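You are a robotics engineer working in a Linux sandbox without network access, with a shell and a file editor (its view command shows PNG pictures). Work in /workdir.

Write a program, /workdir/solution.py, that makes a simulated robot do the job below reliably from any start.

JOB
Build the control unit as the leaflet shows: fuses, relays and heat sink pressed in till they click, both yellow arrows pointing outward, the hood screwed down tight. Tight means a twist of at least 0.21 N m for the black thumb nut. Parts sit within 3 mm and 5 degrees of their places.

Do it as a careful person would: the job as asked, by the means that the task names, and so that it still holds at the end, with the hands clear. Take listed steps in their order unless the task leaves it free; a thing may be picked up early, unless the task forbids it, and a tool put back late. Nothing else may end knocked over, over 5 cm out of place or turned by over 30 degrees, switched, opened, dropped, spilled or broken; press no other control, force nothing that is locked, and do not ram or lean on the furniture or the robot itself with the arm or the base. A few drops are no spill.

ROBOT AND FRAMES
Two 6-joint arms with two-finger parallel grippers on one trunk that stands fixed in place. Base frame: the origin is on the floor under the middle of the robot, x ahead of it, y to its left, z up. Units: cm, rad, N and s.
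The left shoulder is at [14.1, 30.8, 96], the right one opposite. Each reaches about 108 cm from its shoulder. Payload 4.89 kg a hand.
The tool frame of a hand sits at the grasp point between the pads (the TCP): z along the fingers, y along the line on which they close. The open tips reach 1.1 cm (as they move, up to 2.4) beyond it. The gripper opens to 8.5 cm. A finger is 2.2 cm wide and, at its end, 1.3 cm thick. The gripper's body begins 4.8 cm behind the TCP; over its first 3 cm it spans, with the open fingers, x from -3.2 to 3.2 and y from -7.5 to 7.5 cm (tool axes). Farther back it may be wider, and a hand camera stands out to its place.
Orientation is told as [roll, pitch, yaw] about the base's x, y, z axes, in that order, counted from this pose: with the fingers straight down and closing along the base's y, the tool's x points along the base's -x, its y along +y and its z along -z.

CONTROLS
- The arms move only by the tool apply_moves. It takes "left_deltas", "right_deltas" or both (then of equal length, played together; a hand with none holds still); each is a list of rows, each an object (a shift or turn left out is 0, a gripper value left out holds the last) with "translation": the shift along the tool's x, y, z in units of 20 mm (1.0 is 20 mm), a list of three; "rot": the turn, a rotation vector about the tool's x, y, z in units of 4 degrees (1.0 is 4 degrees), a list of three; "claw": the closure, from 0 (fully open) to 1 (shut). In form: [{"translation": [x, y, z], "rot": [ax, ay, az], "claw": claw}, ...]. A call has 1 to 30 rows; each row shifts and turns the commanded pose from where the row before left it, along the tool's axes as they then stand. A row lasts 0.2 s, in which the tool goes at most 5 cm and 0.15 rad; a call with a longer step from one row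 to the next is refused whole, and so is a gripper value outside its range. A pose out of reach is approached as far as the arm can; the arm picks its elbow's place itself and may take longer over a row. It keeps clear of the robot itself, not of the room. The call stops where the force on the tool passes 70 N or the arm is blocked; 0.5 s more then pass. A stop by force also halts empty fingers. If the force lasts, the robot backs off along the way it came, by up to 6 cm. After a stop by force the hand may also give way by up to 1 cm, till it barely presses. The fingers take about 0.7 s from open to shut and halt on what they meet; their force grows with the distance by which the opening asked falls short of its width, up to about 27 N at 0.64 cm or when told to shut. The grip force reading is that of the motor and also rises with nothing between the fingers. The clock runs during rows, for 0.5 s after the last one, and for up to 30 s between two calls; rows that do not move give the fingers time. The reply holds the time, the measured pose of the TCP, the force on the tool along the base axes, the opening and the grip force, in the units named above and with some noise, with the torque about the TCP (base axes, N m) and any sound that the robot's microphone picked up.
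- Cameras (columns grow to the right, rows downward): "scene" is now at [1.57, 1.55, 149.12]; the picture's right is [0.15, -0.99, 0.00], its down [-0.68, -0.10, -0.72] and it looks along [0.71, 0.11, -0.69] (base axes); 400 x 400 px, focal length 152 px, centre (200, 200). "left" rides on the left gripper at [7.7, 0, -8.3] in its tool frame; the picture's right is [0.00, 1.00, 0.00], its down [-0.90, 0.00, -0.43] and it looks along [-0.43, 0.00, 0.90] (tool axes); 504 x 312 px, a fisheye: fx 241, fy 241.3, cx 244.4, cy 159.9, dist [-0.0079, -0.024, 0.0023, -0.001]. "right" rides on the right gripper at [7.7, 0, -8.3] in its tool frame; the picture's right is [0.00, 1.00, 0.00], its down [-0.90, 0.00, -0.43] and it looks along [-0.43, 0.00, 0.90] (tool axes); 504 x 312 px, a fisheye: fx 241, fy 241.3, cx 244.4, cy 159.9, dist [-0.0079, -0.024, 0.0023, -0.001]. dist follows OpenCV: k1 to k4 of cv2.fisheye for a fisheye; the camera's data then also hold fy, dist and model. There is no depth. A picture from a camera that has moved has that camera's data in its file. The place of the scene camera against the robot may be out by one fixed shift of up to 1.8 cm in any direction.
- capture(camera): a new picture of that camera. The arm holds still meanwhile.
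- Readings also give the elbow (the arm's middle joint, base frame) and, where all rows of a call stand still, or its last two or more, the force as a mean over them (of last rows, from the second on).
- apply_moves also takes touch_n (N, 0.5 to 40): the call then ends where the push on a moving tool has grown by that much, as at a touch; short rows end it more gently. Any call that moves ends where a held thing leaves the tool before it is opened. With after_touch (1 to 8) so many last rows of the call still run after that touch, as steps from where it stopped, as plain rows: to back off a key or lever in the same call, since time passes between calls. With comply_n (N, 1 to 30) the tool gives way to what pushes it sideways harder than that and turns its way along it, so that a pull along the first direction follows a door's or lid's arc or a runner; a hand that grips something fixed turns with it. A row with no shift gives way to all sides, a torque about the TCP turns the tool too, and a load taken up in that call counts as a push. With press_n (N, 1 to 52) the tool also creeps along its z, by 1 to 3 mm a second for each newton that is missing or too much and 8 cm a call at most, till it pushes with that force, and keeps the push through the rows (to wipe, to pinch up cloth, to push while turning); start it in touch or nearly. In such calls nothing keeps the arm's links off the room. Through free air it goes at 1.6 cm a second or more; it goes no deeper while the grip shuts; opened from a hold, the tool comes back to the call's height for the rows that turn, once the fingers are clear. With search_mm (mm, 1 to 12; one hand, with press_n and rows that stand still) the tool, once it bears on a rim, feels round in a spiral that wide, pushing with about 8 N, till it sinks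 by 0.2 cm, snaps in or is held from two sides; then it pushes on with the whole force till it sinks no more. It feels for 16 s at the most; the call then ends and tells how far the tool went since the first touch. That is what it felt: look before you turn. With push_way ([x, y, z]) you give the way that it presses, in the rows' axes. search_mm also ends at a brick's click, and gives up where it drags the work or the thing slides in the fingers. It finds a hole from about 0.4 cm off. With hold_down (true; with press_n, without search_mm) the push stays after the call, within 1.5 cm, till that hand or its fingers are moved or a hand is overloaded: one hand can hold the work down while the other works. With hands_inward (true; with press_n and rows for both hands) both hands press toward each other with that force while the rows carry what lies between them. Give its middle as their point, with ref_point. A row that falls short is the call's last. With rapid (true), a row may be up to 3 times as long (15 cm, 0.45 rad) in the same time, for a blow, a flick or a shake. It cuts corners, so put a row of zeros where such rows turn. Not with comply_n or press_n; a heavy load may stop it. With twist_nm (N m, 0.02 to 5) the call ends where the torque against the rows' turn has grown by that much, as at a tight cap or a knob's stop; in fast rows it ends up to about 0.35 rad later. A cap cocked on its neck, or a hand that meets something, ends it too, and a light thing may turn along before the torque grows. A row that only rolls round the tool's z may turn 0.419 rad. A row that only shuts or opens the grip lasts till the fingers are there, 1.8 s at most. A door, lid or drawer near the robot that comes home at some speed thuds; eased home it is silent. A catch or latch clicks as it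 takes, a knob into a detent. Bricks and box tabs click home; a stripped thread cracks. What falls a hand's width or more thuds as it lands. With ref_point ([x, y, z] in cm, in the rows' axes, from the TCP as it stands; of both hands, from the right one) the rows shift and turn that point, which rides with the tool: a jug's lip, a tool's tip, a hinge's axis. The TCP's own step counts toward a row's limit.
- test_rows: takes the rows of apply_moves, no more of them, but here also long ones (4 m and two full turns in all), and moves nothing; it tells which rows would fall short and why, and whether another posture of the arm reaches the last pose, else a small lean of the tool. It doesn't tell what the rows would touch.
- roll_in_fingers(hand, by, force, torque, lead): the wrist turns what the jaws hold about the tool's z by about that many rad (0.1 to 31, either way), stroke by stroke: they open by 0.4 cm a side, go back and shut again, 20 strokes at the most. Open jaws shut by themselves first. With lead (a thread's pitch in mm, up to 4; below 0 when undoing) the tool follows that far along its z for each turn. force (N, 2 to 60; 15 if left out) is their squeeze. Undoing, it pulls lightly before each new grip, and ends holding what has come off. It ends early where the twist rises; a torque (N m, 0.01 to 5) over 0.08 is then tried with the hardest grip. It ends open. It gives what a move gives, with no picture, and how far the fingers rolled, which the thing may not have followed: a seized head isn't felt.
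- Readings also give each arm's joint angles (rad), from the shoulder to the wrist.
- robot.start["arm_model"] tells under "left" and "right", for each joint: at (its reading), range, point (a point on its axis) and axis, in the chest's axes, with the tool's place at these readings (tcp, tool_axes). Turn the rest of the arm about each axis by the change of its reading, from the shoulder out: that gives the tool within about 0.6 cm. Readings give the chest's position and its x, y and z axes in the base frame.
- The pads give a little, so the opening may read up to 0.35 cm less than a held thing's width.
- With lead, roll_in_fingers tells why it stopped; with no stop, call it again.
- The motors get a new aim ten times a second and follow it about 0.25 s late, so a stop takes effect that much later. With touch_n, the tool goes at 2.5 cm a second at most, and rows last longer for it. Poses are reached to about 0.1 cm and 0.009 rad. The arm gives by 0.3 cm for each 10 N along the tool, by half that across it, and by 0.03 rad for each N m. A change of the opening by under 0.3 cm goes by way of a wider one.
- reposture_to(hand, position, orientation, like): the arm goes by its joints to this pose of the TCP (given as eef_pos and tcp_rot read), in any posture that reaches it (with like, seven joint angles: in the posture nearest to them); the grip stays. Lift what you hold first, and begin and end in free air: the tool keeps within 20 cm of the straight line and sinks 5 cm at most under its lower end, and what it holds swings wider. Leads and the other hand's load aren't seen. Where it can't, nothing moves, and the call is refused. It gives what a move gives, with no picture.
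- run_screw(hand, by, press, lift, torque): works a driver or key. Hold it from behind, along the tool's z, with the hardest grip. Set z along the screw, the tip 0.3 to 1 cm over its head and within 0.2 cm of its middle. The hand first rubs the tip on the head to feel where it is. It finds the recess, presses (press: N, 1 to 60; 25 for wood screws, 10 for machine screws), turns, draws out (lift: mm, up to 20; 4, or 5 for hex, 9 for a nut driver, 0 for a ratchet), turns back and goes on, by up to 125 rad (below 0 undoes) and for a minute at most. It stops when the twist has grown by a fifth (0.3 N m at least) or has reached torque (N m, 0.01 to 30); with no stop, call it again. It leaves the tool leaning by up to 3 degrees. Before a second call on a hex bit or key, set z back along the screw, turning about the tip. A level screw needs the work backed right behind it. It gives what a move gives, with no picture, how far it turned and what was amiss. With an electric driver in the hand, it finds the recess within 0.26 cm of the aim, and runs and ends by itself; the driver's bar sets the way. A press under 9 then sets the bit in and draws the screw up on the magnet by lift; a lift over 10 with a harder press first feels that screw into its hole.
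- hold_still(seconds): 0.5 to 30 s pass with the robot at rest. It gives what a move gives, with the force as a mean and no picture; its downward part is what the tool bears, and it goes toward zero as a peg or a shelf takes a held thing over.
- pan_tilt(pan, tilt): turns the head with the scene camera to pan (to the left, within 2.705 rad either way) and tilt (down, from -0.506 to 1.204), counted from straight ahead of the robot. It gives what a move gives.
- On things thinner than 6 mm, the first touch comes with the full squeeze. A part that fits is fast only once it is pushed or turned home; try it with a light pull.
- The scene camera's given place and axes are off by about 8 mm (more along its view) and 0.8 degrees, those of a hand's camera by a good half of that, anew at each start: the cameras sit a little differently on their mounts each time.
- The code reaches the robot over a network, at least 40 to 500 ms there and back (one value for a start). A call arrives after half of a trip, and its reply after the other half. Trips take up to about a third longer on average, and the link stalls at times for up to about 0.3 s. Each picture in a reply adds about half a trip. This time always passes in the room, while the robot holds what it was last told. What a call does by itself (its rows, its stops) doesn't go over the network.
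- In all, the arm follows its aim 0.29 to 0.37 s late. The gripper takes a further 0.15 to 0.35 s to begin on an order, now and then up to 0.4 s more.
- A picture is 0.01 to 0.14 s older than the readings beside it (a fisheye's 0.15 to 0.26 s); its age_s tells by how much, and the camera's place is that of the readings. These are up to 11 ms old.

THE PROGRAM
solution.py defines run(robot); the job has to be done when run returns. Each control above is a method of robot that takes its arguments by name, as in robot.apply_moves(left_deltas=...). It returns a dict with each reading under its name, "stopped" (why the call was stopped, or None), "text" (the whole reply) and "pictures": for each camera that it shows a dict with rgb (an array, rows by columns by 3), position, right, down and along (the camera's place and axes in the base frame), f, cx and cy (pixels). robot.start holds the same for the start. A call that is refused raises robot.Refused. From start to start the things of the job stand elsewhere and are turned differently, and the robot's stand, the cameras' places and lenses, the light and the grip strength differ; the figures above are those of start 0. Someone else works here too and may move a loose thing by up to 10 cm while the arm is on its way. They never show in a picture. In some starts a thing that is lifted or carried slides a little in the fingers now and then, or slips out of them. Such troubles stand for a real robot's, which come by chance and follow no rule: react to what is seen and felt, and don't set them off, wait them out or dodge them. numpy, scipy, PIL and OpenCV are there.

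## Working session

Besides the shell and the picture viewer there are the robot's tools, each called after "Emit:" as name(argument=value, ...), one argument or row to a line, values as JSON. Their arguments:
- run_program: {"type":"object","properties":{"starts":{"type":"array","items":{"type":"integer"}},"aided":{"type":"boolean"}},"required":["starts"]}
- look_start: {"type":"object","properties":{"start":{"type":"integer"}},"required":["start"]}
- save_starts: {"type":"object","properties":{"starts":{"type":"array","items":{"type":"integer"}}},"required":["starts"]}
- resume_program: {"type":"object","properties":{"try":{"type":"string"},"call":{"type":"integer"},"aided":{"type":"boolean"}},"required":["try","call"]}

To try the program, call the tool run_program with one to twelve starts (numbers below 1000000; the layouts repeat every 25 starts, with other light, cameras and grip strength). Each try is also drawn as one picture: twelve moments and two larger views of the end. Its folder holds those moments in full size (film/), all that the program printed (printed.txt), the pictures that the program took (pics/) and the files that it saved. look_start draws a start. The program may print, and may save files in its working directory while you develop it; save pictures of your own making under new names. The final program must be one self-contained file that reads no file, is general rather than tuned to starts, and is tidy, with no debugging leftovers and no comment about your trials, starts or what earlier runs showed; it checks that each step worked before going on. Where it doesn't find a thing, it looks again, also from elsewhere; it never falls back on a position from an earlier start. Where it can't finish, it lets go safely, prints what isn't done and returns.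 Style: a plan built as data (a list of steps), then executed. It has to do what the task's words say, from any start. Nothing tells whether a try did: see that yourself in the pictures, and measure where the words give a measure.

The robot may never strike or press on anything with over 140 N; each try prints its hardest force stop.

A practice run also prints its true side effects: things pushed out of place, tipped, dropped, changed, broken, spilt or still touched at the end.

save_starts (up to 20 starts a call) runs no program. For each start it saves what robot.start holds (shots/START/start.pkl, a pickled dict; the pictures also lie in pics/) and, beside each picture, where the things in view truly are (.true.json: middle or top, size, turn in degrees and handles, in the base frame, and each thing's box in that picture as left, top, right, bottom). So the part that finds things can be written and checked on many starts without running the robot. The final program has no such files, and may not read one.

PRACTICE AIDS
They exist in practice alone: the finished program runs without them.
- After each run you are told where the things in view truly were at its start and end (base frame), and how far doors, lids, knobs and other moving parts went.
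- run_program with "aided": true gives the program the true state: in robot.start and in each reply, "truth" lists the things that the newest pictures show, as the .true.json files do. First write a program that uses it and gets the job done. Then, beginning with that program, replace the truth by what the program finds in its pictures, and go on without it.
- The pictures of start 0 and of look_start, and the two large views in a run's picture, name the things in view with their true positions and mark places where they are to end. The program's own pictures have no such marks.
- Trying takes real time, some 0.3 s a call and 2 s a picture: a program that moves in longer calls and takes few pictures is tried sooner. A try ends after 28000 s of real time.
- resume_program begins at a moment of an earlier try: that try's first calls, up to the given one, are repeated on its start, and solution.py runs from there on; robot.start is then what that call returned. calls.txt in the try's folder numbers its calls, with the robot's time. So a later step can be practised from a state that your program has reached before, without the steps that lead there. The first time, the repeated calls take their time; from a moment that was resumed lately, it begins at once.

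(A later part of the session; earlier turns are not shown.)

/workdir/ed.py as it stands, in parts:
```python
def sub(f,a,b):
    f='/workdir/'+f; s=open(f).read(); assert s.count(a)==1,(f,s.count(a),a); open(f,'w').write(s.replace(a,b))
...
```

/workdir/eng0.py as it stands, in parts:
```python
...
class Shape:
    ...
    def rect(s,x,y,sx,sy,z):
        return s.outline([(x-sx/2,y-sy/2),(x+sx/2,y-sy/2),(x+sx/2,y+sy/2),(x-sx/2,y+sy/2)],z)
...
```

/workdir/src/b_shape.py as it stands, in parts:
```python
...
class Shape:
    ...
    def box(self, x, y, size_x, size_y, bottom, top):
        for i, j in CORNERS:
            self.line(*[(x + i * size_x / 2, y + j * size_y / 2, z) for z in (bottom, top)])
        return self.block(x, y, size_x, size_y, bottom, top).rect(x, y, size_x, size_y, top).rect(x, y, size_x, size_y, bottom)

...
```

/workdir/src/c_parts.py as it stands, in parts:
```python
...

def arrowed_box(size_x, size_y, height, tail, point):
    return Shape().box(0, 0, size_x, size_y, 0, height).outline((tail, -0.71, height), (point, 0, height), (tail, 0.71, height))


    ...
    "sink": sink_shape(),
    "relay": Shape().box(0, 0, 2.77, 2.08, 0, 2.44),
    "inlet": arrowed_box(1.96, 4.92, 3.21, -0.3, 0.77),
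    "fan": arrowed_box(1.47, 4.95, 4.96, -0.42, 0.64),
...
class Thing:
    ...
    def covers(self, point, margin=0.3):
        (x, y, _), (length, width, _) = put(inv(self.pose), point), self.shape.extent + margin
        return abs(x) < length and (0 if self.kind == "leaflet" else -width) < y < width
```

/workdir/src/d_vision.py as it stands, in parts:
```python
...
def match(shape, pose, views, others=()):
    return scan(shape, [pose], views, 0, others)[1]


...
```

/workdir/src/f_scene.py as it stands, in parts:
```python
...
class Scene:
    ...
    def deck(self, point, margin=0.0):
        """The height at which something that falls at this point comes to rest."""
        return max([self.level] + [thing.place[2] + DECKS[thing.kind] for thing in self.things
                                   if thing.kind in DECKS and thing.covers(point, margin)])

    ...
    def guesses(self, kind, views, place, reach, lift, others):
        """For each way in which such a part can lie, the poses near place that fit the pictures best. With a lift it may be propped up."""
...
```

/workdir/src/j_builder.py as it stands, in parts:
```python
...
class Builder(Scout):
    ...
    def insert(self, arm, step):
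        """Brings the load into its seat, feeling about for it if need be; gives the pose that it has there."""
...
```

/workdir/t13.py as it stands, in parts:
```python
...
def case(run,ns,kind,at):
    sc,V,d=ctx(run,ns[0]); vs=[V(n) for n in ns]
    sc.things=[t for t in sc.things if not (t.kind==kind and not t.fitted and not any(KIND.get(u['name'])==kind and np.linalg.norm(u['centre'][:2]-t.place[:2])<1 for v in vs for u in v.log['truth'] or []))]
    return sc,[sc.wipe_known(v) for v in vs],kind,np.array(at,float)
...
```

```bash
cd /workdir && cat src/f_scene.py
```

```text
# ---------------------------------------------------------------- what lies where

BENCH_HEIGHT = 74.0          # a first guess; the calibration measures it
FUSE_ON_REST = 1.26

# How a thing shows on the mat: its colour, the least and greatest patch of it in cm2, the height of that patch's middle,
# the pixels to the cm that it takes to tell it, and the least edge match. Large things come first.
Sign = collections.namedtuple("Sign", "colour least most height scale match")

SIGNS = {
    "chassis": Sign("grey", 120, 420, 0.6, 3.5, 0.33),
    "hood": Sign("smoke", 110, 520, 4.0, 3.5, 0.28),
    "board": Sign("green", 50, 200, 0.2, 3.5, 0.33),
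    "rest": Sign("grey", 30, 90, 0.2, 3.5, 0.33),
    "inlet": Sign("blue", 4, 30, 1.9, 4.0, 0.38),
    "relay": Sign("orange", 2.5, 17, 1.4, 4.0, 0.38),
    "fan": Sign("black", 4, 40, 2.7, 4.5, 0.42),
    "nut": Sign("black", 2.5, 12, 1.3, 4.0, 0.42),
    "fuse": Sign("white", 1.0, 5.5, 0.9, 7.5, 0.29),
    "sink": Sign("metal", 2.5, 18, 1.8, 8.8, 0.42),
    "spacer": Sign("white", 0.25, 3.2, 1.0, 6.0, 0.28),
}
LARGE = ("chassis", "hood", "board", "rest")
STRAY_MATCH = 0.23           # the least edge match for a part that may lie anyhow
PROPS = (0, 0.4, 1.1, 1.8)   # heights above a surface at which a part that is propped up is sought
TILTS = {                    # and the turns about its x and y that are tried then, besides none
    "fuse": [(0, 0.3), (0, -0.3)],
    **{kind: [(0.3, 0), (-0.3, 0), (0, 0.17), (0, -0.17)] for kind in ("board", "hood")},
}


def tint_of(image):
    """How much greener than red, and than blue, each pixel is (logarithms)."""
    logs = np.log(image + 8)
    return logs[..., 1:2] - logs[..., [0, 2]]


def patches(mask, close=3):
    closed = cv2.morphologyEx(mask.astype(np.uint8), cv2.MORPH_CLOSE, np.ones((close, close)))
    count, labels, stats, middles = cv2.connectedComponentsWithStats(closed)
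    return [(stats[i, cv2.CC_STAT_AREA], middles[i], labels, i) for i in range(1, count) if stats[i, cv2.CC_STAT_AREA] > 3]


def rectangle_of(points, z):
    """The frame (x along it, y away from the robot) and the size of the least rectangle round these points."""
    middle, size, angle = cv2.minAreaRect(points[:, :2].astype(np.float32))
    yaw = np.radians(angle) + (np.pi / 2 if size[0] < size[1] else 0)
    return flat(*middle, z, yaw if unit(yaw + np.pi / 2) @ middle > 0 else yaw + np.pi), np.sort(size)[::-1]


def find_bench(picture):
    """The green mat as the scene camera shows it, or None."""
    image = cv2.GaussianBlur(np.asarray(picture["rgb"], np.float32), (0, 0), 1.0)
    rows, columns = np.indices(image.shape[:2])
    camera = camera_frame(picture)
    rays = np.dstack([columns - picture["cx"], rows - picture["cy"], np.full(rows.shape, picture["f"])]) @ camera[:3, :3].T
    ground = camera[:2, 3] + rays[..., :2] * (BENCH_HEIGHT - camera[2, 3]) / np.minimum(rays[..., 2:], -0.1)
    near = (np.linalg.norm(ground, axis=2) < 160) & (image[..., 1] > 50)
    tint = tint_of(image)
    tint -= np.median(tint[near], 0)
    green = near & (tint @ (1, 0.7) > 0.12) & (tint[..., 0] > 0.05) & (tint[..., 1] > -0.01)
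    if green.sum() < 800:
        return None
    mat = near & (np.linalg.norm(tint - np.median(tint[green], 0), axis=2) < 0.075)
    pieces = patches(cv2.morphologyEx(mat.astype(np.uint8), cv2.MORPH_OPEN, np.ones((3, 3))), 1)
    largest = max([area for area, *_ in pieces], default=0)
    if largest < 500:
        return None
    return rectangle_of(ground[np.isin(pieces[0][2], [i for area, _, _, i in pieces if area > 0.08 * largest])], BENCH_HEIGHT)


def silhouette(view, thing, grow=0):
    points = thing.shape.edges(put(inv(thing.pose), view.camera[:3, 3]))[0]
    mask = np.zeros(view.image.shape[:2], np.uint8)
    cv2.fillConvexPoly(mask, cv2.convexHull(np.round(view.project(put(thing.pose, points))).astype(np.int32)), 1)
    return cv2.dilate(mask, np.ones((2 * grow + 1, 2 * grow + 1))) > 0


def arrow_way(view, thing):
    """Above zero where the yellow arrow on top points along the thing's x, below zero where against it, else 0."""
    x, y = np.meshgrid(np.linspace(-1, 1, 41) * thing.shape.extent[0], np.linspace(-1.2, 1.2, 25))
    points = put(thing.pose, np.stack([x, y, np.full(x.shape, thing.shape.extent[2])], -1))
    colour = np.log(sample(view.image, view.project(points)) + 8)
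    warmth = colour[..., 0] - colour[..., 2]
    yellow = warmth > (np.percentile(warmth, 97) + max(np.percentile(warmth, 30), 0)) / 2
    if np.percentile(warmth, 97) < 0.4 or view.hidden(points[yellow], ()).any():
        return 0
    off = x[yellow] - x[yellow].mean()
    skew = (off ** 3).mean() / (off ** 2).mean() ** 1.5
    return skew if abs(skew) > 0.15 else 0


class Scene:
    """The bench and the things on it, as far as the pictures have shown them."""

    def __init__(self, bench, size):
        self.bench, self.size = bench, size
        self.level = BENCH_HEIGHT
        self.things = []
        self.last_seen = {}           # for each kind, where one was lost from sight

    def all(self, kind):
        return [thing for thing in self.things if thing.kind == kind]

    def loose(self, kind):
        return [thing for thing in self.all(kind) if not thing.fitted]

    def lacks(self, kind):
        if ALLSPOTS and SPY.tag == "search": return True  #D
        return len(self.all(kind)) < STOCK[kind]

    def surest(self, kind):
        """The loose things of this kind, less the doubtful ones where there are too many."""
        spare = max(0, len(self.all(kind)) - STOCK[kind])
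        return sorted(self.loose(kind), key=lambda thing: thing.evidence)[spare:]

    def forget(self, thing):
        self.things.remove(thing)
        self.last_seen[thing.kind] = thing.place

    def near(self, thing, distance=25):
        return [other for other in self.things if other is not thing and np.linalg.norm(other.place - thing.place) < distance]

    def inside_bench(self, points):
        """How far these points lie inside the mat's edges."""
        return (self.size / 2 - np.abs(put(inv(self.bench), points)[..., :2])).min(-1)

    def before_wall(self, points):
        """How far these points lie short of the back of the bench."""
        return self.size[1] / 2 - 4 - put(inv(self.bench), points)[..., 1]

    def clearance(self, balls, ignore=()):
        """The least gap between these balls and any thing or the wall; the mat itself is left to the caller."""
        middles, radii = balls[:, :3], balls[:, 3]
        gap = (self.before_wall(middles) - radii).min()
        for thing in self.things:
            if thing not in ignore:
                local = put(inv(thing.pose), middles)
                close = np.linalg.norm(np.maximum(np.abs(local) - thing.shape.extent, 0), axis=1) - radii < min(gap, 4)
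                if close.any():
                    gap = min(gap, (thing.shape.distance(local[close]) - radii[close]).min())
        return min(gap, 4)

    def spots(self, covers):
        """Points spread over the mat, but for those under things of these kinds."""
        lines = [np.linspace(2 - half, half - 2, int(half / 2)) for half in self.size / 2]
        points = put(self.bench, [(x, y, 0) for x, y in itertools.product(*lines)])
        covering = [thing for thing in self.things if thing.kind in covers]
        return np.array([(*point[:2], self.deck(point) + 1) for point in points if not any(thing.covers(point) for thing in covering)])

    def deck(self, point, margin=0.0):
        """The height at which something that falls at this point comes to rest."""
        return max([self.level] + [thing.place[2] + DECKS[thing.kind] for thing in self.things
                                   if thing.kind in DECKS and thing.covers(point, margin)])

    def decks(self, point):
        return {self.deck(point, -1.5), self.deck(point, 1.5)}

    def shown(self, points, view, distance):
        """Which of these points the picture shows well, from no farther than this."""
        uv = view.project(points)
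        return ((np.linalg.norm(points - view.camera[:3, 3], axis=1) < distance) & (np.abs(uv - view.centre) < (190, 135)).all(1)
                & ~view.hidden(points, self.things, 1.0))

    def set_level(self, level):
        for thing in self.things:
            thing.pose, thing.detail = raised(thing.pose, level - self.level), 0
        self.level = level

    def colours(self, view):
        """Masks of the colours that matter, judged against the mat in the same picture."""
        if view.colours is None:
            grid = view.grid(3)
            ground = view.on_level(grid, self.level)
            clear = view.inside(grid) & (view.focus[0] / np.linalg.norm(ground - view.camera[:3, 3], axis=2) > 3.2)
            clear &= ~view.hidden(ground.reshape(-1, 3), (), 0.3).reshape(clear.shape)
            inward = self.inside_bench(ground)
            within, around = view.enlarge(clear & (inward > 0.5)), view.enlarge(clear & (inward > -3))
            tint, light = tint_of(view.image), np.log(view.image + 8).mean(2)
            greenness = tint @ (1, 0.7)
            mat = within & (greenness > 0.1) & (greenness < 0.5) & (view.image[..., 1] > 60)
            if mat.sum() < 500:
                view.colours = collections.defaultdict(lambda: np.zeros_like(mat))
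                return view.colours
            usual = np.median(tint[mat & (greenness >= np.median(greenness[mat]))], 0)
            for _ in range(3):
                mat = view.enlarge(clear & (inward > -8)) & (np.linalg.norm(tint - usual, axis=2) < 0.06) & (view.image[..., 1] > 50)
                usual = np.median(tint[mat], 0)
            red, blue = np.moveaxis(usual - tint, 2, 0)
            share = mat.astype(np.float32)
            light -= ((cv2.GaussianBlur(light * share, (0, 0), 10) + 1e-3 * np.median(light[mat]))
                      / (cv2.GaussianBlur(share, (0, 0), 10) + 1e-3))
            grey = (red > 0.075) & (red < 0.26) & (blue > -0.12) & (blue < 0.22)
            yellow = (red > 0.12) & (red < 0.42) & (blue < -0.3)
            view.colours = {
                "seen": around,
                "mat": mat & (np.abs(light) < 0.3),
                "grey": within & (grey | yellow),
                "metal": within & (red > -0.05) & (red < 0.26) & ((red > 0.05) | (light < -0.2)),
                "white": around & (grey & (light > 0.07) | (view.image.min(2) > 235)),
                "black": around & ((light < -0.55) & (red > -0.07) | (light < -0.35) & (red > 0.075)) & (np.abs(blue) < 0.3),
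                "smoke": around & (np.abs(red) < 0.075) & (blue > 0.05) & (blue < 0.22),
                "green": around & (red < -0.1) & (blue < -0.02),
                "blue": around & (blue > 0.33),
                "orange": around & (red > 0.4) & (blue < -0.25),
                "warm": (red > 0.12) & (blue < -0.2),
            }
        return view.colours

    def measure_bench(self, views):
        """Sets the mat's near edge and its ends by the hand cameras' pictures."""
        ground = [view.on_level(np.argwhere(cv2.erode(self.colours(view)["mat"].astype(np.uint8), np.ones((5, 5))))[::7, ::-1], self.level)
                  for view in views]
        ground = put(inv(self.bench), np.vstack(ground))
        if len(ground) > 1000:
            low, high = np.percentile(ground[:, :2], (0.02, 99.98), axis=0)
            high[1] = self.size[1] / 2
            self.bench, self.size = self.bench @ flat(*(low + high) / 2, 0), high - low + (1, 0)
        for view in views:
            view.colours = None

    def find_leaflet(self, views):
        """Seeks the leaflet's outline all along the back of the bench."""
        shape, (length, depth) = SHAPES["leaflet"], self.size / 2
        places = itertools.product(np.arange(24 - length, length - 20, 7), depth - np.array([16, 23, 30]))
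        poses = [self.bench @ flat(x, y, 0, angle) for x, y in places for angle in np.arange(-0.15, 0.16, 0.025)]
        pose = refine(shape, scan(shape, poses, views, 3.5)[0], views, (1, 1, 0, 0, 0, 0.05))
        if match(shape, pose, views) > 0.35:
            self.things.append(Thing("leaflet", pose))

    def locate(self, thing, views, reach, swing, others, grain=1):
        """The best matching of the poses within this reach and this turn of the known one."""
        step = 1.5 * grain / (max(view.scale(thing.place) for view in views) * np.hypot(*thing.shape.extent[:2]))
        count = int(np.ceil(min(swing, thing.period / 2) / step))
        return scan(thing.shape, turned(thing.pose, np.arange(-count, count + 1) * step), views, reach, others, grain)[0]

    def track(self, thing, views, reach, swing=0.0, others=None):
        """The pose near the known one that fits these pictures best, and how well."""
        others = self.near(thing) if others is None else others
        pose = self.locate(thing, views, reach, swing, others)
        pose = refine(thing.shape, pose, views, (0.3, 0.3, 0, 0, 0, 0.05 if thing.period else 0), others)
        if thing.kind in ARROWED and thing.lie == UPRIGHT and views[0].scale(thing.place) > 9 and arrow_way(views[0], thing.at(pose)) < 0:
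            pose = pose @ flat(0, 0, 0, np.pi)
        return pose, match(thing.shape, pose, views, others)

    def shift_unit(self, change):
        for thing in self.things:
            if thing.fitted:
                thing.pose = change @ thing.pose

    def share_in_view(self, thing, view, others):
        corners = put(thing.pose, thing.shape.points[::max(1, len(thing.shape.points) // 40)])
        return np.mean(view.inside(view.project(corners)) & ~view.hidden(corners, others))

    def resting_height(self, kind, place):
        if kind != "fuse":
            return self.level
        on_rest = any((np.abs(put(inv(rest.pose), place)[:2]) < rest.shape.extent[:2]).all() for rest in self.all("rest"))
        return self.level + (FUSE_ON_REST if on_rest else 0.5)

    def review(self, thing, view, others):
        """Checks a known thing against a picture: measures it anew, or forgets it where it is gone."""
        scale, sign = view.scale(thing.place), SIGNS[thing.kind]
        if scale < sign.scale or self.share_in_view(thing, view, others) < 0.75:
            return
        pose, quality = self.track(thing, [view], *((0.5, 0.04) if thing.detail > 7 else (1.3, 0.1)), others)
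        colours, telling = self.colours(view), scale > min(thing.detail, 8)
        patch = silhouette(view, thing.at(pose)) & colours["seen"]
        bare = (colours["mat"] & patch).sum() > 0.85 * patch.sum() > 0
        if quality > (1 if bare else 0.85) * sign.match:
            thing.evidence = max(thing.evidence, quality)
            if telling:
                thing.pose, thing.detail = pose, scale
        elif telling or bare:
            self.forget(thing)

    def discover(self, kind, view, larger):
        """Tries each patch of the kind's colour that no known thing explains."""
        sign, colours = SIGNS[kind], self.colours(view)
        free, large = colours[sign.colour].copy(), kind in LARGE
        for thing in larger + self.all(kind):
            if free.any() and (kind, thing.kind) != ("fuse", "rest"):
                free &= ~silhouette(view, thing, 3)
        for area, middle, labels, index in patches(free, 7 if large else 3):
            place = view.on_level(middle, self.level + sign.height)
            scale = view.scale(place)
            if scale < sign.scale or not sign.least < area / scale ** 2 < sign.most:
                continue
            thing = Thing(kind, flat(*place[:2], self.resting_height(kind, place)))
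            if large:
                outline = rectangle_of(view.on_level(np.argwhere(labels == index)[:, ::-1], place[2]), self.level)[0]
                starts = turned(outline, np.arange(0, thing.period, np.pi) + (np.pi / 2 if kind == "rest" else 0))
                tries = [self.track(thing.at(start), [view], 3.0, 0.25, larger) for start in starts]
            else:
                tries = [self.track(thing, [view], 0.4 + 0.3 * sign.height, np.pi, larger)]
            thing.pose, thing.evidence = max(tries, key=lambda result: result[1])
            patch, thing.detail = silhouette(view, thing, 1), scale
            inner = ((labels == index) & patch).sum()
            filled = inner > 0.65 * area and inner > (0.2 if sign.colour in ("white", "metal") else 0.35) * patch.sum()
            if thing.evidence > sign.match and filled and (kind not in ARROWED or (colours["warm"] & patch).any()):
                self.add(thing, larger)

    def add(self, thing, larger):
        """Enters a new thing, unless a better known one of the same or a larger kind stands there."""
        for other in self.things[:]:
            if (thing.kind, other.kind) != ("fuse", "rest") and not other.fitted and (other.covers(thing.place) or thing.covers(other.place)):
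                if other in larger or other.kind == thing.kind:
                    return
                self.things.remove(other)
        self.things.append(thing)

    def notice(self, views, kinds=SIGNS):
        """Brings the list of things up to date with these pictures."""
        larger = [thing for thing in self.things if thing.fitted or thing.kind not in SIGNS]
        for kind in kinds:
            for view in views:
                for thing in self.loose(kind):
                    self.review(thing, view, larger)
                if kind not in LARGE or not self.all(kind):
                    self.discover(kind, view, larger)
            larger += self.loose(kind)

    # ------------------------------------------------------------ parts that have gone astray

    def wipe_known(self, view):
        """Takes the edges of the known things out of the view."""
        known, opaque = np.zeros_like(view.directions), [thing for thing in self.things if thing.kind != "hood"]
        for thing in self.things:
            _, uv, normals = visible_edges(thing.shape, thing.pose, view, [other for other in opaque if other is not thing])
            for pixel, direction in zip(np.round(uv).astype(int).tolist(), doubled(normals).tolist()):
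                cv2.circle(known, pixel, 2, direction, -1)
        wiped = (known * view.directions).sum(2) > 0.4 * np.linalg.norm(view.directions, axis=2)
        for leaflet in self.all("leaflet"):
            wiped |= silhouette(view, leaflet)
        view.directions[wiped], view.wiped = 0, np.float32(wiped)
        return view

    def borne(self, thing):
        """Whether the thing rests on something without being inside it."""
        points = put(thing.pose, thing.shape.points)
        gap = min(self.clearance(np.c_[points, np.zeros(len(points))]), points[:, 2].min() - self.level)
        balls = np.c_[put(thing.pose, thing.shape.balls[:, :3]), thing.shape.balls[:, 3]]
        return gap > -0.35 and min(gap, self.clearance(balls)) < 0.3

    def guesses(self, kind, views, place, reach, lift, others):
        """For each way in which such a part can lie, the poses near place that fit the pictures best. With a lift it may be propped up."""
        for lie in [UPRIGHT] + TOPPLED.get(kind, []):
            rough = Thing(kind, flat(*place[:2], place[2] + lift - shape_of(kind, lie).bottom), lie)
            rough.pose = self.locate(rough, views, reach, np.pi, others, 2.5)
            if match(rough.shape, rough.pose, views, others) < 0.08:
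                continue
            squat = np.ptp(rough.shape.extent[:2]) < 0.5
            turns = turned(rough.pose, np.arange(0, rough.period or 1, QUARTER if squat else np.pi))
            for pose, tilt in itertools.product(turns, [(0, 0)] + (TILTS.get(kind, []) if lift else [])):
                leeway = 0.2 + 0.6 * np.hypot(*tilt) * rough.shape.extent.max()
                thing = rough.at(self.track(rough.at(pose @ nudge((0, 0, 0, *tilt, 0))), views, leeway, 0.12, others)[0])
                for reaches in (COARSE if kind in LARGE else FINE, FINE) if lift else ():
                    thing.pose = refine(thing.shape, thing.pose, views, (0.3, 0.3, 0.3, 0.15 * (kind != "fuse"), 0.15, 0.1), others, reaches)
                thing.evidence, thing.detail = conviction(thing.shape, thing.pose, views, others), views[0].scale(thing.place)
                if thing.evidence > 0.7 * STRAY_MATCH and self.borne(thing):
                    yield thing

    def best_guess(self, kind, views, place, reach, propped):
        """The part that these pictures show near place, if any is at all likely."""
        size = SHAPES[kind].extent.max()
        others = [thing for thing in self.things if thing.covers(place, size + 3)]
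        lifts = PROPS if propped and any(thing.covers(place, size) for thing in others) else (0,)
        found = {thing: thing.evidence + match(thing.shape, thing.pose, views, others) - (0.08 if lift else 0)
                 for z, lift in itertools.product(self.decks(place), lifts)
                 for thing in self.guesses(kind, views, np.r_[place[:2], z], reach, lift, others)}
        return max(found, key=found.get, default=None)

    def hinted(self, kind, view, place):
        """Whether the picture shows unknown edges and this kind's colour around the place."""
        sign, size = SIGNS[kind], SHAPES[kind].extent.max()
        scale, uv = view.scale(place), view.project(place + (0, 0, 0.5))
        (left, top), (right, bottom) = np.maximum(uv + np.c_[[-1, 1]] * scale * (1.5 + size / 2), 0).astype(int)
        window = np.s_[top:bottom, left:right]
        return (scale > 7 and view.inside(uv) and view.edges[window].sum() > 3 * size * scale
                and self.colours(view)[sign.colour][window].sum() > 0.5 * sign.least * scale ** 2)

    def ledges(self, point, reach):
        """Places on and beside the large things all round this point, where a fallen part could lie."""
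        points = [point + (x, y, 0) for x, y in itertools.product(np.arange(-reach, reach + 1, 3), repeat=2)]
        return [np.r_[point[:2], self.deck(point, 1)] for point in points if self.deck(point, 2) > self.level]

    def blots(self, kind, view):
        """Places where the picture shows a patch of this kind's colour and size that no known thing explains."""
        sign, places = SIGNS[kind], []
        free = self.colours(view)[sign.colour].copy()
        for thing in self.things:
            if thing.kind not in DECKS:
                free &= ~silhouette(view, thing, 2)
        for area, middle, _, _ in patches(free):
            for deck in {self.level} | {thing.place[2] + DECKS[thing.kind] for thing in self.things if thing.kind in DECKS}:
                place = view.on_level(middle, deck + sign.height) - (0, 0, sign.height)
                if deck in self.decks(place) and sign.least < area / view.scale(place) ** 2 < 1.5 * sign.most:
                    places.append(place)
        return places

    def strays(self, kind, views, places, reach, propped):
        """What may be an unknown part of this kind at these places; the likeliest first."""
        tried = []
        for place in places:
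            if all(np.linalg.norm((place - other)[:2]) > 0.7 for other in tried):
                if sum(self.hinted(kind, view, place) for view in views) > len(views) / 2.5:
                    tried.append(place)
        found = (self.best_guess(kind, views, place, reach, propped) for place in tried)
        return sorted(filter(None, found), key=lambda thing: -thing.evidence)
```

```bash
cd /workdir && cat src/a_geom.py src/i_scout.py; cat t13.py; cat ed.py
```

```text
import collections
import copy
import functools
import itertools

import cv2
import numpy as np
from scipy.ndimage import maximum_filter1d
from scipy.spatial.transform import Rotation

# ---------------------------------------------------------------- geometry

inv = np.linalg.inv
DOWN = np.diag([-1.0, 1.0, -1.0])        # the tool's axes with the fingers straight down


def turn(vector):
    """The rotation matrix of a rotation vector."""
    return cv2.Rodrigues(np.asarray(vector, float))[0]


def frame(position=(0, 0, 0), rotation=None):
    T = np.eye(4)
    T[:3, 3] = position
    if rotation is not None:
        T[:3, :3] = rotation
    return T


def flat(x, y, z, yaw=0.0):
    """The frame of something that stands upright."""
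    return frame((x, y, z), turn((0, 0, yaw)))


def raised(T, height):
    return frame((0, 0, height)) @ T


def at_height(T, z):
    return raised(T, z - T[2, 3])


def turned(T, angles):
    """T, turned about the vertical through its origin by each of these angles."""
    return [frame(T[:3, 3], turn((0, 0, angle)) @ T[:3, :3]) for angle in angles]


def nudge(six):
    return frame(six[:3], turn(six[3:6]))


def put(T, points):
    return np.asarray(points, float) @ T[:3, :3].T + T[:3, 3]


def wrap(angle, period=2 * np.pi):
    return (angle + period / 2) % period - period / 2


def heading(T):
    return float(np.arctan2(-T[0, 1], T[1, 1]))


def slant(T):
    """The angle between T's z axis and the vertical."""
    return np.arccos(np.clip(abs(T[2, 2]), 0, 1))


def unit(angle):
    return np.array([np.cos(angle), np.sin(angle)])


def hand_axes(yaw, lean=(0.0, 0.0)):
    """Tool axes for a turn about the vertical and a lean of the fingers toward (x, y), in rad."""
    return turn((lean[1], -lean[0], 0)) @ turn((0, 0, yaw)) @ DOWN


def yaw_and_lean(R):
    along = R[:3, 2]
    level = np.hypot(along[0], along[1])
    lean = along[:2] * (np.arctan2(level, -along[2]) / level if level > 1e-9 else 1.0)
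    return heading(turn((lean[1], -lean[0], 0)).T @ R[:3, :3] @ DOWN), lean


def pose_error(T, goal):
    """Shift and rotation vector (base axes) that take T to goal."""
    return np.r_[goal[:3, 3] - T[:3, 3], Rotation.from_matrix(goal[:3, :3] @ T[:3, :3].T).as_rotvec()]



# ---------------------------------------------------------------- finding things

# From where the chassis is seen for the calibration: the hand's turn, its lean (outward, leftward) and the distance.
CALIBRATION = [(0, (0, 0), 42), (0, (0.1, 0.5), 25), (0, (0.1, -0.5), 25), (-1.5, (0, 0), 25),
               (0, (0.4, 0), 28), (1.5, (0, 0), 25), (2.6, (0, 0), 25)]
TIME_LIMIT = 3600        # s; after this no more parts are sought


def viewing_distance(kind):
    return 17 + 1.5 * SHAPES[kind].extent[:2].max()


class Scout(Pilot):
    """Finds the bench and the things on it."""

    @property
    def fitter(self):
        """The arm that is nearest to the chassis."""
        return self.arms[0]

    @property
    def clock(self):
        return max(arm.reply["clock"] for arm in self.arms)

    def face_bench(self):
        picture, (pan, tilt) = self.robot.start["pictures"]["scene"], self.robot.start["head pan, tilt"]
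        for swing in (0, 0.4, -0.4, 0.9, -0.9):
            if swing:
                self.robot.pan_tilt(pan=pan + swing, tilt=tilt)
                picture = self.robot.capture(camera="scene")["pictures"]["scene"]
            bench = find_bench(picture)
            if bench is not None:
                return Scene(*bench)
        raise Trouble("the bench is not in sight")

    def overview(self, inward, swing):
        """Pictures from high above, in a row along the bench."""
        scene, views = self.scene, []
        for along in np.array([-0.3, -0.1, 0.1, 0.3]) * scene.size[0]:
            place = put(scene.bench, (along, inward - scene.size[1] / 2, HIGH - scene.bench[2, 3]))
            T = frame(place, hand_axes(heading(scene.bench) + np.pi / 2 + swing))
            views.append(self.view_from(min(self.arms, key=lambda arm: arm.stretch(T) - 8 * (arm is self.busy)), [T]))
        return list(filter(None, views))

    def find_chassis(self):
        """Measures the bench and finds the large things on it."""
        scene = self.scene
        tag("survey")  #D
        for inward, swing in ((15, 0.0), (22, 0.5), (8, -0.5)):
            views = self.overview(inward, swing)
            if views:
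                scene.measure_bench(views)
                if not scene.all("leaflet"):
                    scene.find_leaflet(views)
                scene.notice(views)
            if scene.all("chassis") and scene.all("leaflet"):
                break
        if not scene.all("chassis"):
            raise Trouble("the chassis is not in sight")
        return scene.all("chassis")[0]

    def survey(self):
        """Finds the bench and the chassis, calibrates the cameras and takes stock of the parts."""
        self.scene = self.face_bench()
        for arm in self.arms:
            arm.go(at_height(arm.pose, HIGH), rest=0)
        self.park(self.arms[1])
        self.busy = self.arms[0]
        chassis = self.find_chassis()
        chassis.fitted = True
        self.arms.sort(key=lambda arm: arm.stretch(frame(chassis.place, DOWN)))
        if not any(self.calibrate(self.fitter, chassis) for _ in range(2)):
            raise Trouble("the pictures of the chassis do not agree")
        self.calibrate(self.arms[1], chassis)
        audit(self, "calibrated")  #D
        self.search(STOCK, chassis.place, 25)
        audit(self, "survey")  #D

    def calibrate(self, arm, chassis):
        """Finds how the camera sits on its mount, from pictures of the chassis taken all round it; tells whether they agree."""
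        scene, outward, start = self.scene, arm.outward(chassis.place), chassis.pose
        tag("calibrate")  #D
        views = [self.view_from(arm, [viewpoint(chassis.place, distance + more, outward + swing, turn((0, 0, outward))[:2, :2] @ lean)
                                      for more in (0, 4, 8)]) for swing, lean, distance in CALIBRATION]
        views, others = list(filter(None, views)), scene.near(chassis, 30)
        if len(views) < 3:
            return False
        spread = [0.6] * 3 + [0.01] * 3 + ([1.5, 1.5, 0.5, 0.05] if arm is self.fitter else [0.3, 0.3, 0, 0.01])
        x = solve(chassis.shape, views, lambda x, view: (start @ flat(*x[6:]), view.given @ nudge(x[:6])), spread, others, COARSE)
        arm.lens, pose = nudge(x[:6]), start @ flat(*x[6:])
        arm.calibrated = match(chassis.shape, pose, views, others) > 0.35
        log("calibration", arm.side, x, match(chassis.shape, pose, views, others), len(views))  #D
        if arm.calibrated:
            if arm is self.fitter:
                scene.set_level(pose[2, 3])
                chassis.pose = pose
            scene.notice(views)
        return arm.calibrated

    def sweep(self, spots, centre, distance, swing=0.0):
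        """Yields close pictures, outward from centre, till all these spots have been shown."""
        target = centre
        while len(spots):
            spot = spots[(np.linalg.norm(spots - centre, axis=1) + 0.7 * np.linalg.norm(spots - target, axis=1)).argmin()]
            apart = np.linalg.norm(spots - spot, axis=1)
            target = spots[apart < 11].mean(0)
            tag("search")  #D
            view = self.look_at(target, distance, swing)
            spots = spots[apart > 6]
            if view:
                yield view
                spots = spots[~self.scene.shown(spots, view, distance + 4)]

    def search(self, kinds, *sweep):
        """Looks over the free parts of the mat till all things of these kinds are known."""
        scene = self.scene
        views = self.sweep(scene.spots(["leaflet", *SIGNS]), *sweep)
        while any(scene.lacks(kind) for kind in kinds) and (view := next(views, None)):
            scene.notice([view])

    def look_round(self, place, distance, swing=0.0):
        """Pictures of a place from three sides, without the edges of the known things."""
        views = []
        for aside in (0, 1.5, -1.5):
            views += filter(None, [self.look_at(place, distance, swing + aside, [view.arm for view in views[:1]])])
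        return [self.scene.wipe_known(view) for view in views]

    def examine(self, kind, strays, examined):
        """Takes a closer look at the best of these guesses that are new; gives the part, or None."""
        log("strays", ["%.2f %s" % (t.evidence, t.place.round(1)) for t in strays[:4]])  #D
        fresh = (stray for stray in strays if all(np.linalg.norm(stray.place - place) > 1.5 for place in examined))
        for stray in itertools.islice(fresh, 2):
            examined.append(stray.place)
            tag("examine " + kind)  #D
            close = self.look_round(stray.place, viewing_distance(kind))
            thing = self.scene.best_guess(kind, close, stray.place, 5 if kind in LARGE else 1.2, True) if len(close) > 1 else None
            brag("EXAM(%s)" % ("%.2f/%.1f/%.2f" % (thing.evidence, thing.lie.tip, slant(thing.pose)) if thing else ""))  #D
            log("identify", thing and (thing.evidence, thing.place, thing.lie, slant(thing.pose)), fell(kind, stray.place))  #D
            if thing and thing.evidence > STRAY_MATCH:
                self.scene.things.append(thing)
                return thing
        return None

    def search_around(self, kind, centre, reach, swing):
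        """Seeks a small part that may lie anyhow, on the mat or on a large thing, around this place."""
        tag("around " + kind)  #D
        scene, centre = self.scene, np.array([*centre[:2], self.scene.deck(centre)])
        views = self.look_round(centre, viewing_distance(kind) + reach / 2, swing)
        examined, blots = [], [place for view in views for place in scene.blots(kind, view)]
        ledges = scene.ledges(centre, reach)
        rounds = [(blots, 1.0, True), (ledges, 1.7, False)] + [(ledges, 1.7, True)] * (kind == "fuse")
        return next(filter(None, (self.examine(kind, scene.strays(kind, views, *where), examined) for where in rounds)), None)

    def search_mat(self, kind, centre, swing):
        """Seeks a small part that may lie anyhow all over the bare mat."""
        scene, examined = self.scene, []
        brag("SWEEP")  #D
        for view in map(scene.wipe_known, self.sweep(scene.spots(["leaflet", *LARGE]), centre, 25, swing)):
            blots = [place for place in scene.blots(kind, view) if scene.deck(place) == scene.level]
            if thing := self.examine(kind, scene.strays(kind, [view], blots, 1.0, False), examined):
                return thing
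        return None

    def searches(self, kind, near):
        """The ways to seek a thing of this kind, the most promising first."""
        lost, chassis = self.scene.last_seen.get(kind, near), self.scene.all("chassis")[0]
        standing = [functools.partial(self.search, [kind], lost, viewing_distance(kind) + 4, swing) for swing in (0, 1.3, -1.3)]
        fallen = [lambda: self.search_around(kind, lost, 9, 0), lambda: self.search_mat(kind, lost, 0),
                  lambda: self.search_around(kind, chassis.place, 12, 0.7), lambda: self.search_mat(kind, lost, 1.3)]
        if kind in LARGE:
            on_unit = kind in self.scene.last_seen and chassis.covers(lost, 5)
            return ([lambda: self.examine(kind, [Thing(kind, flat(*lost))], [])] if on_unit else []) + standing
        return fallen + standing[:1] if kind in self.scene.last_seen else standing[:2] + fallen[1:]

    def find(self, kind, near):
        """A loose thing of this kind that a close look has just confirmed: a lost one, else the one nearest to this place."""
        scene, searches = self.scene, self.searches(kind, near)
        for number in range(16):
            if self.clock > TIME_LIMIT:
                break
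            if searches and (not scene.loose(kind) or number == 0 and scene.lacks(kind) and kind in scene.last_seen):
                if stray := searches.pop(0)():
                    return stray
            elif scene.loose(kind):
                thing = min(scene.surest(kind), key=lambda thing: np.linalg.norm(thing.place - near))
                tag("hover " + kind)  #D
                scene.notice(list(filter(None, [self.look_at(thing.place, viewing_distance(kind))])))
                audit(self, "hover")  #D
                if thing in scene.things:
                    return thing
        raise Hopeless("no %s is in sight" % kind)
from t10 import *
import tl
CASES=[(103,(78,80,82),'spacer',(62.8,27.9,74)),(103,(125,127,129),'spacer',(69.8,9.6,74)),(103,(173,175,177),'spacer',(69.8,9.6,74)),(104,(484,486,488),'spacer',(72.9,21.1,75.3)),(104,(147,149,151),'spacer',(60.8,7.1,74)),(109,(201,203,205),'fuse',(84.6,-30,77.1))]
def case(run,ns,kind,at):
    sc,V,d=ctx(run,ns[0]); vs=[V(n) for n in ns]
    sc.things=[t for t in sc.things if not (t.kind==kind and not t.fitted and not any(KIND.get(u['name'])==kind and np.linalg.norm(u['centre'][:2]-t.place[:2])<1 for v in vs for u in v.log['truth'] or []))]
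    return sc,[sc.wipe_known(v) for v in vs],kind,np.array(at,float)
if __name__=='__main__':
  ims=[]
  for c in CASES:
    sc,vs,kind,at=case(*c); t0=time.time()
    b=[p for v in vs for p in sc.blots(kind,v)]
    s=sc.strays(kind,vs,b); t1=time.time()
    print(c[:2],len(b),'%.1fs'%(t1-t0),['%.2f %s d%.1f'%(t.evidence,'T' if t.lie.tip else 'U',np.linalg.norm(t.place[:2]-at[:2])) for t in s[:7]])
    others=[t for t in sc.things if t.covers(at,4)]; res=[]
    for z in sc.decks(at):
        for lift,pr in ((0,False),(0.3,True),(0.8,True),(1.3,True)):
            for t in sc.guesses(kind,vs,(*at[:2],z+lift),1.2,others,pr):
                res.append(t); print('    z%.1f %s %s ev %.2f m %.2f slant %.2f %s'%(z,lift,'T' if t.lie.tip else 'U',t.evidence,match(t.shape,t.pose,vs,others),slant(t.pose),t.place.round(2))) if t.evidence>0.17 else 0
    best=max(res,key=lambda t:t.evidence); print('   true',tr(vs[0],kind,at)['centre'],'%.1fs'%(time.time()-t1))
    ims.append(np.vstack([draw(v,[best],S=250,size=best.shape.extent.max()*v.scale(at)+14) for v in vs]))
  cv2.imwrite('/tmp/a.png',np.hstack(ims)[...,::-1])
def sub(f,a,b):
    f='/workdir/'+f; s=open(f).read(); assert s.count(a)==1,(f,s.count(a),a); open(f,'w').write(s.replace(a,b))
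def between(f,a,b,new):
    f='/workdir/'+f; s=open(f).read(); i=s.index(a); j=s.index(b,i) if b else len(s); open(f,'w').write(s[:i]+new+s[j:])
```

```bash
cd /workdir && cp -r src old/src_025 && cat > /tmp/t24.py <<'EOF'
import sys; sys.path.insert(0,'/workdir')
from t13 import *
C=[('upright',(288,290,292),(84.8,32.8,74)),('side',(337,339,341),(85.7,30.5,74)),('flipped',(361,363,365),(85.8,29.3,74)),('side',(386,388,390),(85.8,30.7,74)),('flipped',(411,413,415),(85.8,29.5,74))]
for name,ns,at in C:
    sc,vs,kind,at=case('025_start153',ns,'relay',at)
    at[2]=sc.deck(at)
    others=[t for t in sc.things if t.covers(at,4)]
    res={}
    for t in sc.guesses(kind,vs,at,1.2,0,others):
        s=t.evidence+match(t.shape,t.pose,vs,others)
        if s>res.get(t.lie,(0,))[0]: res[t.lie]=(s,t.evidence)
    print(name,['(%.1f,%.1f): %.2f/%.2f'%(*k,*v) for k,v in res.items()])
EOF
python build.py wall=3000 && timeout 300 python /tmp/t24.py
python - <<'EOF'
import sys; sys.path.insert(0,'/workdir')
from ed import *
sub('src/c_parts.py','''def arrowed_box(''','''def relay_shape():
    shape = Shape().box(0, 0, 2.77, 2.08, 0, 2.44)
    for x, y in itertools.product((-0.96, 0, 0.96), (-0.635, 0.635)):
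        shape.rect(x, y, 0.58, 0.81, 0)
    return shape


def arrowed_box(''')
sub('src/c_parts.py','''Shape().box(0, 0, 2.77, 2.08, 0, 2.44),
    "inlet"''','''relay_shape(),
    "inlet"''')
EOF
python build.py wall=3000 && timeout 300 python /tmp/t24.py; cat src/d_vision.py
```

```text
2123 lines
upright ['(0.0,0.0): 1.17/0.56', '(0.0,1.6): 0.66/0.30', '(1.6,1.6): 0.71/0.33', '(0.0,3.1): 1.17/0.56']
side ['(0.0,0.0): 0.85/0.38', '(0.0,1.6): 1.16/0.54', '(1.6,1.6): 0.53/0.22', '(0.0,3.1): 0.87/0.39']
flipped ['(0.0,0.0): 0.96/0.47', '(0.0,1.6): 0.67/0.34', '(1.6,1.6): 0.60/0.27', '(0.0,3.1): 0.96/0.47']
side ['(0.0,0.0): 0.85/0.38', '(0.0,1.6): 1.10/0.50', '(1.6,1.6): 0.50/0.19', '(0.0,3.1): 0.85/0.39']
flipped ['(0.0,0.0): 0.98/0.48', '(0.0,1.6): 0.65/0.33', '(1.6,1.6): 0.58/0.26', '(0.0,3.1): 0.98/0.48']
2130 lines
upright ['(0.0,0.0): 1.15/0.54', '(0.0,1.6): 0.65/0.30', '(1.6,1.6): 0.72/0.33', '(0.0,3.1): 0.85/0.47']
side ['(0.0,0.0): 0.86/0.39', '(0.0,1.6): 1.14/0.54', '(1.6,1.6): 0.52/0.21', '(0.0,3.1): 0.66/0.35']
flipped ['(0.0,0.0): 0.95/0.46', '(0.0,1.6): 0.64/0.33', '(1.6,1.6): 0.59/0.27', '(0.0,3.1): 1.10/0.52']
side ['(0.0,0.0): 0.85/0.39', '(0.0,1.6): 1.10/0.52', '(1.6,1.6): 0.50/0.19', '(0.0,3.1): 0.69/0.37']
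flipped ['(0.0,0.0): 0.98/0.49', '(0.0,1.6): 0.62/0.32', '(1.6,1.6): 0.57/0.26', '(0.0,3.1): 1.09/0.51']


# ---------------------------------------------------------------- pictures

COARSE, FINE = (12, 10, 8, 6, 4, 3, 2, 1.5), (3, 2, 1.5)        # pixels within which edges are sought, round by round


def camera_frame(picture):
    u, _, v = np.linalg.svd(np.array([picture["right"], picture["down"], picture["along"]]).T)
    return frame(picture["position"], u @ v)


def sample(image, uv):
    return cv2.remap(image, np.ascontiguousarray(uv, np.float32), None, cv2.INTER_LINEAR)


def doubled(normals):
    """These directions with their angles doubled, so that opposite ones count as the same."""
    return np.c_[normals[:, 0] ** 2 - normals[:, 1] ** 2, 2 * normals[:, 0] * normals[:, 1]]


class View:
    """A picture of a hand camera, with the hand's pose and opening when it was taken."""

    def __init__(self, arm, picture):
        self.arm, self.data, self.opening = arm, picture, arm.opening
        self.given = camera_frame(picture)
        self.tool = self.given @ inv(CAMERA_MOUNT)
        self.image = cv2.GaussianBlur(np.asarray(picture["rgb"], np.float32), (0, 0), 0.6)
        self.centre = np.array([picture["cx"], picture["cy"]])
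        self.focus = np.array([picture["f"], picture["fy"]])
        self.colours = None
        self.wiped = None             # where the edges of known things have been taken out

    @property
    def camera(self):
        return self.given @ self.arm.lens

    def _stretch(self, angle):
        return np.polyval([*self.data["dist"][::-1], 1], angle ** 2)

    def project(self, points, camera=None):
        q = put(inv(self.camera if camera is None else camera), points)
        off_axis = np.maximum(np.hypot(q[..., 0], q[..., 1]), 1e-9)
        angle = np.minimum(np.arctan2(off_axis, q[..., 2]), 1.5)
        return self.centre + self.focus * q[..., :2] * (angle * self._stretch(angle) / off_axis)[..., None]

    def rays(self, uv):
        plane = (np.asarray(uv, float) - self.centre) / self.focus
        angle = bent = np.maximum(np.linalg.norm(plane, axis=-1, keepdims=True), 1e-9)
        for _ in range(6):
            angle = bent / self._stretch(angle)
        return np.concatenate([plane * np.sin(angle) / bent, np.cos(angle)], -1) @ self.camera[:3, :3].T

    def on_level(self, uv, z):
        rays, eye = self.rays(uv), self.camera[:3, 3]
        return eye + rays * (z - eye[2]) / np.minimum(rays[..., 2:], -1e-3)

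    def scale(self, point):
        """Pixels to the cm at that point."""
        return self.focus[0] / np.linalg.norm(point - self.camera[:3, 3])

    def inside(self, uv):
        return (np.linalg.norm(uv - self.centre, axis=-1) < 232) & (uv[..., 1] > 4) & (uv[..., 1] < len(self.image) - 6)

    def hidden(self, points, others=(), grow=0.15):
        """Which points the fingers, made thicker by grow, or other things cover."""
        eye, back = self.camera[:3, 3], inv(self.tool)
        covered = finger_shape(round(self.opening * 10)).hides(put(back, points), put(back, eye), grow)
        rays = (points - eye) / np.linalg.norm(points - eye, axis=1, keepdims=True)
        for thing in others:
            way = thing.place - eye
            passing = ~covered & (way @ way - (rays @ way) ** 2 < thing.shape.extent @ thing.shape.extent)
            if passing.any():
                back = inv(thing.pose)
                covered[passing] = thing.shape.hides(put(back, points[passing]), put(back, eye), -0.02)
        return covered

    def grid(self, step):
        rows, columns = self.image.shape[:2]
        return np.stack(np.meshgrid(np.arange(0, columns, step), np.arange(0, rows, step)), -1) + (step - 1) / 2

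    def enlarge(self, mask):
        return cv2.resize(mask.astype(np.uint8), self.image.shape[1::-1], interpolation=cv2.INTER_NEAREST) > 0

    def directions(self):
        """For each pixel, the doubled angle of the colour gradient, scaled by how surely there is an edge."""
        gx, gy = (cv2.Sobel(self.image, cv2.CV_32F, i, 1 - i, scale=1 / 8) for i in (1, 0))
        xx, yy, xy = (gx * gx).sum(2), (gy * gy).sum(2), (gx * gy).sum(2)
        floor = cv2.GaussianBlur(xx + yy, (0, 0), 2.0) * 0.5 + 20
        return np.dstack([xx - yy, 2 * xy]) / (xx + yy + floor)[..., None]

    def blurred(self):
        return cv2.GaussianBlur(self.directions, (0, 0), 1.0)

    def edges(self):
        return np.linalg.norm(self.directions, axis=2) > 0.4

    def edge_offsets(self, uv, normals, reach):
        """How far along each normal the nearest clear edge lies, and how much to trust it."""
        steps = np.arange(-reach - 1, reach + 1.01, 0.5)
        line = uv[:, None] + normals[:, None] * steps[:, None]
        profile = sum(sample(self.image, line + side * normals[:, None, ::-1] * (1, -1)) for side in (-0.7, 0, 0.7)) / 3
        slope = np.linalg.norm(profile[:, 2:] - profile[:, :-2], axis=2)
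        before, peak, after, steps = slope[:, :-2], slope[:, 1:-1], slope[:, 2:], steps[2:-2]
        merit = np.where((peak >= before) & (peak > after), peak * np.exp(-0.5 * (steps / (0.6 * reach)) ** 2), 0)
        best = np.arange(len(uv)), merit.argmax(1)
        before, peak, after = before[best], peak[best], after[best]
        offsets = steps[best[1]] + 0.25 * (before - after) / np.minimum(before - 2 * peak + after, -1e-6)
        found = merit[best] > 0
        return np.where(found, offsets, 0), np.clip((peak - 3) / 15, 0, 1) * found


def visible_edges(shape, pose, view, others=(), spacing=0.0):
    """The shape's edge points that this view shows, with their pixels and normals in the picture."""
    eye = put(inv(pose), view.camera[:3, 3])
    stride = max(1, int(spacing / shape.gap / view.scale(pose[:3, 3])))
    points, tangents = (part[::stride] for part in shape.edges(eye))
    uv = view.project(put(pose, points))
    along = view.project(put(pose, points + 0.01 * tangents)) - uv
    length = np.linalg.norm(along, axis=1)
    keep = view.inside(uv) & (length > 0.0025 * view.scale(pose[:3, 3]))
    if keep.any():
        keep[keep] = ~shape.hides(points[keep], eye) & ~view.hidden(put(pose, points[keep]), others)
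    keep = np.flatnonzero(keep)
    if spacing:
        keep = keep[np.unique(uv[keep] // (0.8 * spacing) @ (1, 1000), return_index=True)[1]]
    return points[keep], uv[keep], along[keep, ::-1] * (1, -1) / length[keep, None]


def scan(shape, poses, views, reach, others=(), grain=1):
    """Of these poses, each shifted level by up to reach in steps of grain pixels, the best matching one and its match (0 to 1)."""
    pixels = reach * max(view.scale(poses[0][:3, 3]) for view in views)
    tiles = int(pixels / 22) + 1
    count = int(np.ceil(pixels / tiles / grain))
    shifts = np.float32(list(itertools.product(np.arange(-count, count + 1) / max(count, 1) * reach / tiles, repeat=2)))
    middles = (2 * np.arange(tiles) + 1 - tiles) * reach / tiles
    fields = [view.directions if grain == 1 else view.blurred for view in views]
    best = -np.inf, poses[0], 0.0
    for x, y, pose in itertools.product(middles, middles, poses):
        pose = frame((x, y, 0)) @ pose
        total, seen = np.zeros(len(shifts)), 6
        for view, field in zip(views, fields):
            points, uv, normals = visible_edges(shape, pose, view, others, spacing=2.5 * grain)
            if len(points):
                drift = (view.project(put(pose, points) + 0.1 * np.eye(3)[:2, None]) - uv) * 10
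                found = sample(field, np.float32(uv) + np.tensordot(shifts, np.float32(drift), 1))
                total += found.reshape(len(shifts), -1) @ np.float32(doubled(normals)).ravel()
                seen += len(points)
        if total.max() / seen ** 0.5 > best[0]:
            best = total.max() / seen ** 0.5, frame((*shifts[total.argmax()], 0)) @ pose, total.max() / seen
    return best[1:]


def match(shape, pose, views, others=()):
    return scan(shape, [pose], views, 0, others)[1]


def conviction(shape, pose, views, others=()):
    """How well the edges match, on all of the shape's sides and on the worse half of them: a chance likeness holds on few only.

    Edges inside the outline count less, and so do those that fall on the edges of known things.
    """
    sums, counts = [], []
    for view in views:
        _, uv, normals = visible_edges(shape, pose, view, others, spacing=1.5)
        if len(uv) > 8:
            outward = normals * np.sign(((uv - uv.mean(0)) * normals).sum(1, keepdims=True))
            sides = (np.arctan2(*outward.T) // (np.pi / 4) % 8).astype(int)
            weights = np.where((uv @ outward.T).max(0) - (uv * outward).sum(1) < 1.5, 1, 0.2)
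            sums += [*np.bincount(sides, weights * (sample(view.directions, uv[None])[0] * doubled(normals)).sum(1))]
            counts += [*np.bincount(sides, weights * (1 - 0.8 * sample(view.wiped, uv[None])[0]))]
    means = np.sort([total / count for total, count in zip(sums, counts) if count > 1.5])
    return (sum(sums) / (sum(counts) + 10) + means[:len(means) // 2].mean()) / 2 if len(means) > 3 * len(views) else 0.0


def solve(shape, views, model, spread, others, reaches):
    """The parameters that lay the shape's edges on the pictures' edges.

    model(x, view) gives the thing's pose and the camera's; spread is how far each parameter may be from zero.
    """
    spread = np.asarray(spread, float)
    x, free = np.zeros(len(spread)), np.flatnonzero(spread)
    prior = spread[free] ** -2
    for reach in reaches:
        misses, slopes, trusts = [np.zeros(0)], [np.zeros((0, len(free)))], [np.zeros(0)]
        for view in views:
            pose, camera = model(x, view)
            points, uv, normals = visible_edges(shape, view.camera @ inv(camera) @ pose, view, others)
            if len(points):
                offsets, trust = view.edge_offsets(uv, normals, reach)
                varied = [model(x + 1e-4 * np.eye(len(x))[i], view) for i in free]
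                slopes.append(np.stack([((view.project(put(T, points), C) - uv) * normals).sum(1) for T, C in varied], 1) / 1e-4)
                misses.append(-offsets)
                trusts.append(trust)
        miss, slope, trust = np.concatenate(misses), np.vstack(slopes), np.concatenate(trusts)
        step = np.zeros(len(free))
        for _ in range(10):
            weight = trust / (1 + ((miss + slope @ step) / max(0.35, reach / 5)) ** 2) ** 1.5 / 0.5 ** 2
            step = -np.linalg.solve(slope.T @ (slope * weight[:, None]) + np.diag(prior), slope.T @ (weight * miss) + prior * x[free])
        x[free] += step
    return x


def refine(shape, pose, views, spread, others=(), reaches=FINE):
    """The pose fitted to the pictures; spread holds for shifts and turns along its own axes."""
    return pose @ nudge(solve(shape, views, lambda x, view: (pose @ nudge(x), view.camera), spread, others, reaches))
```

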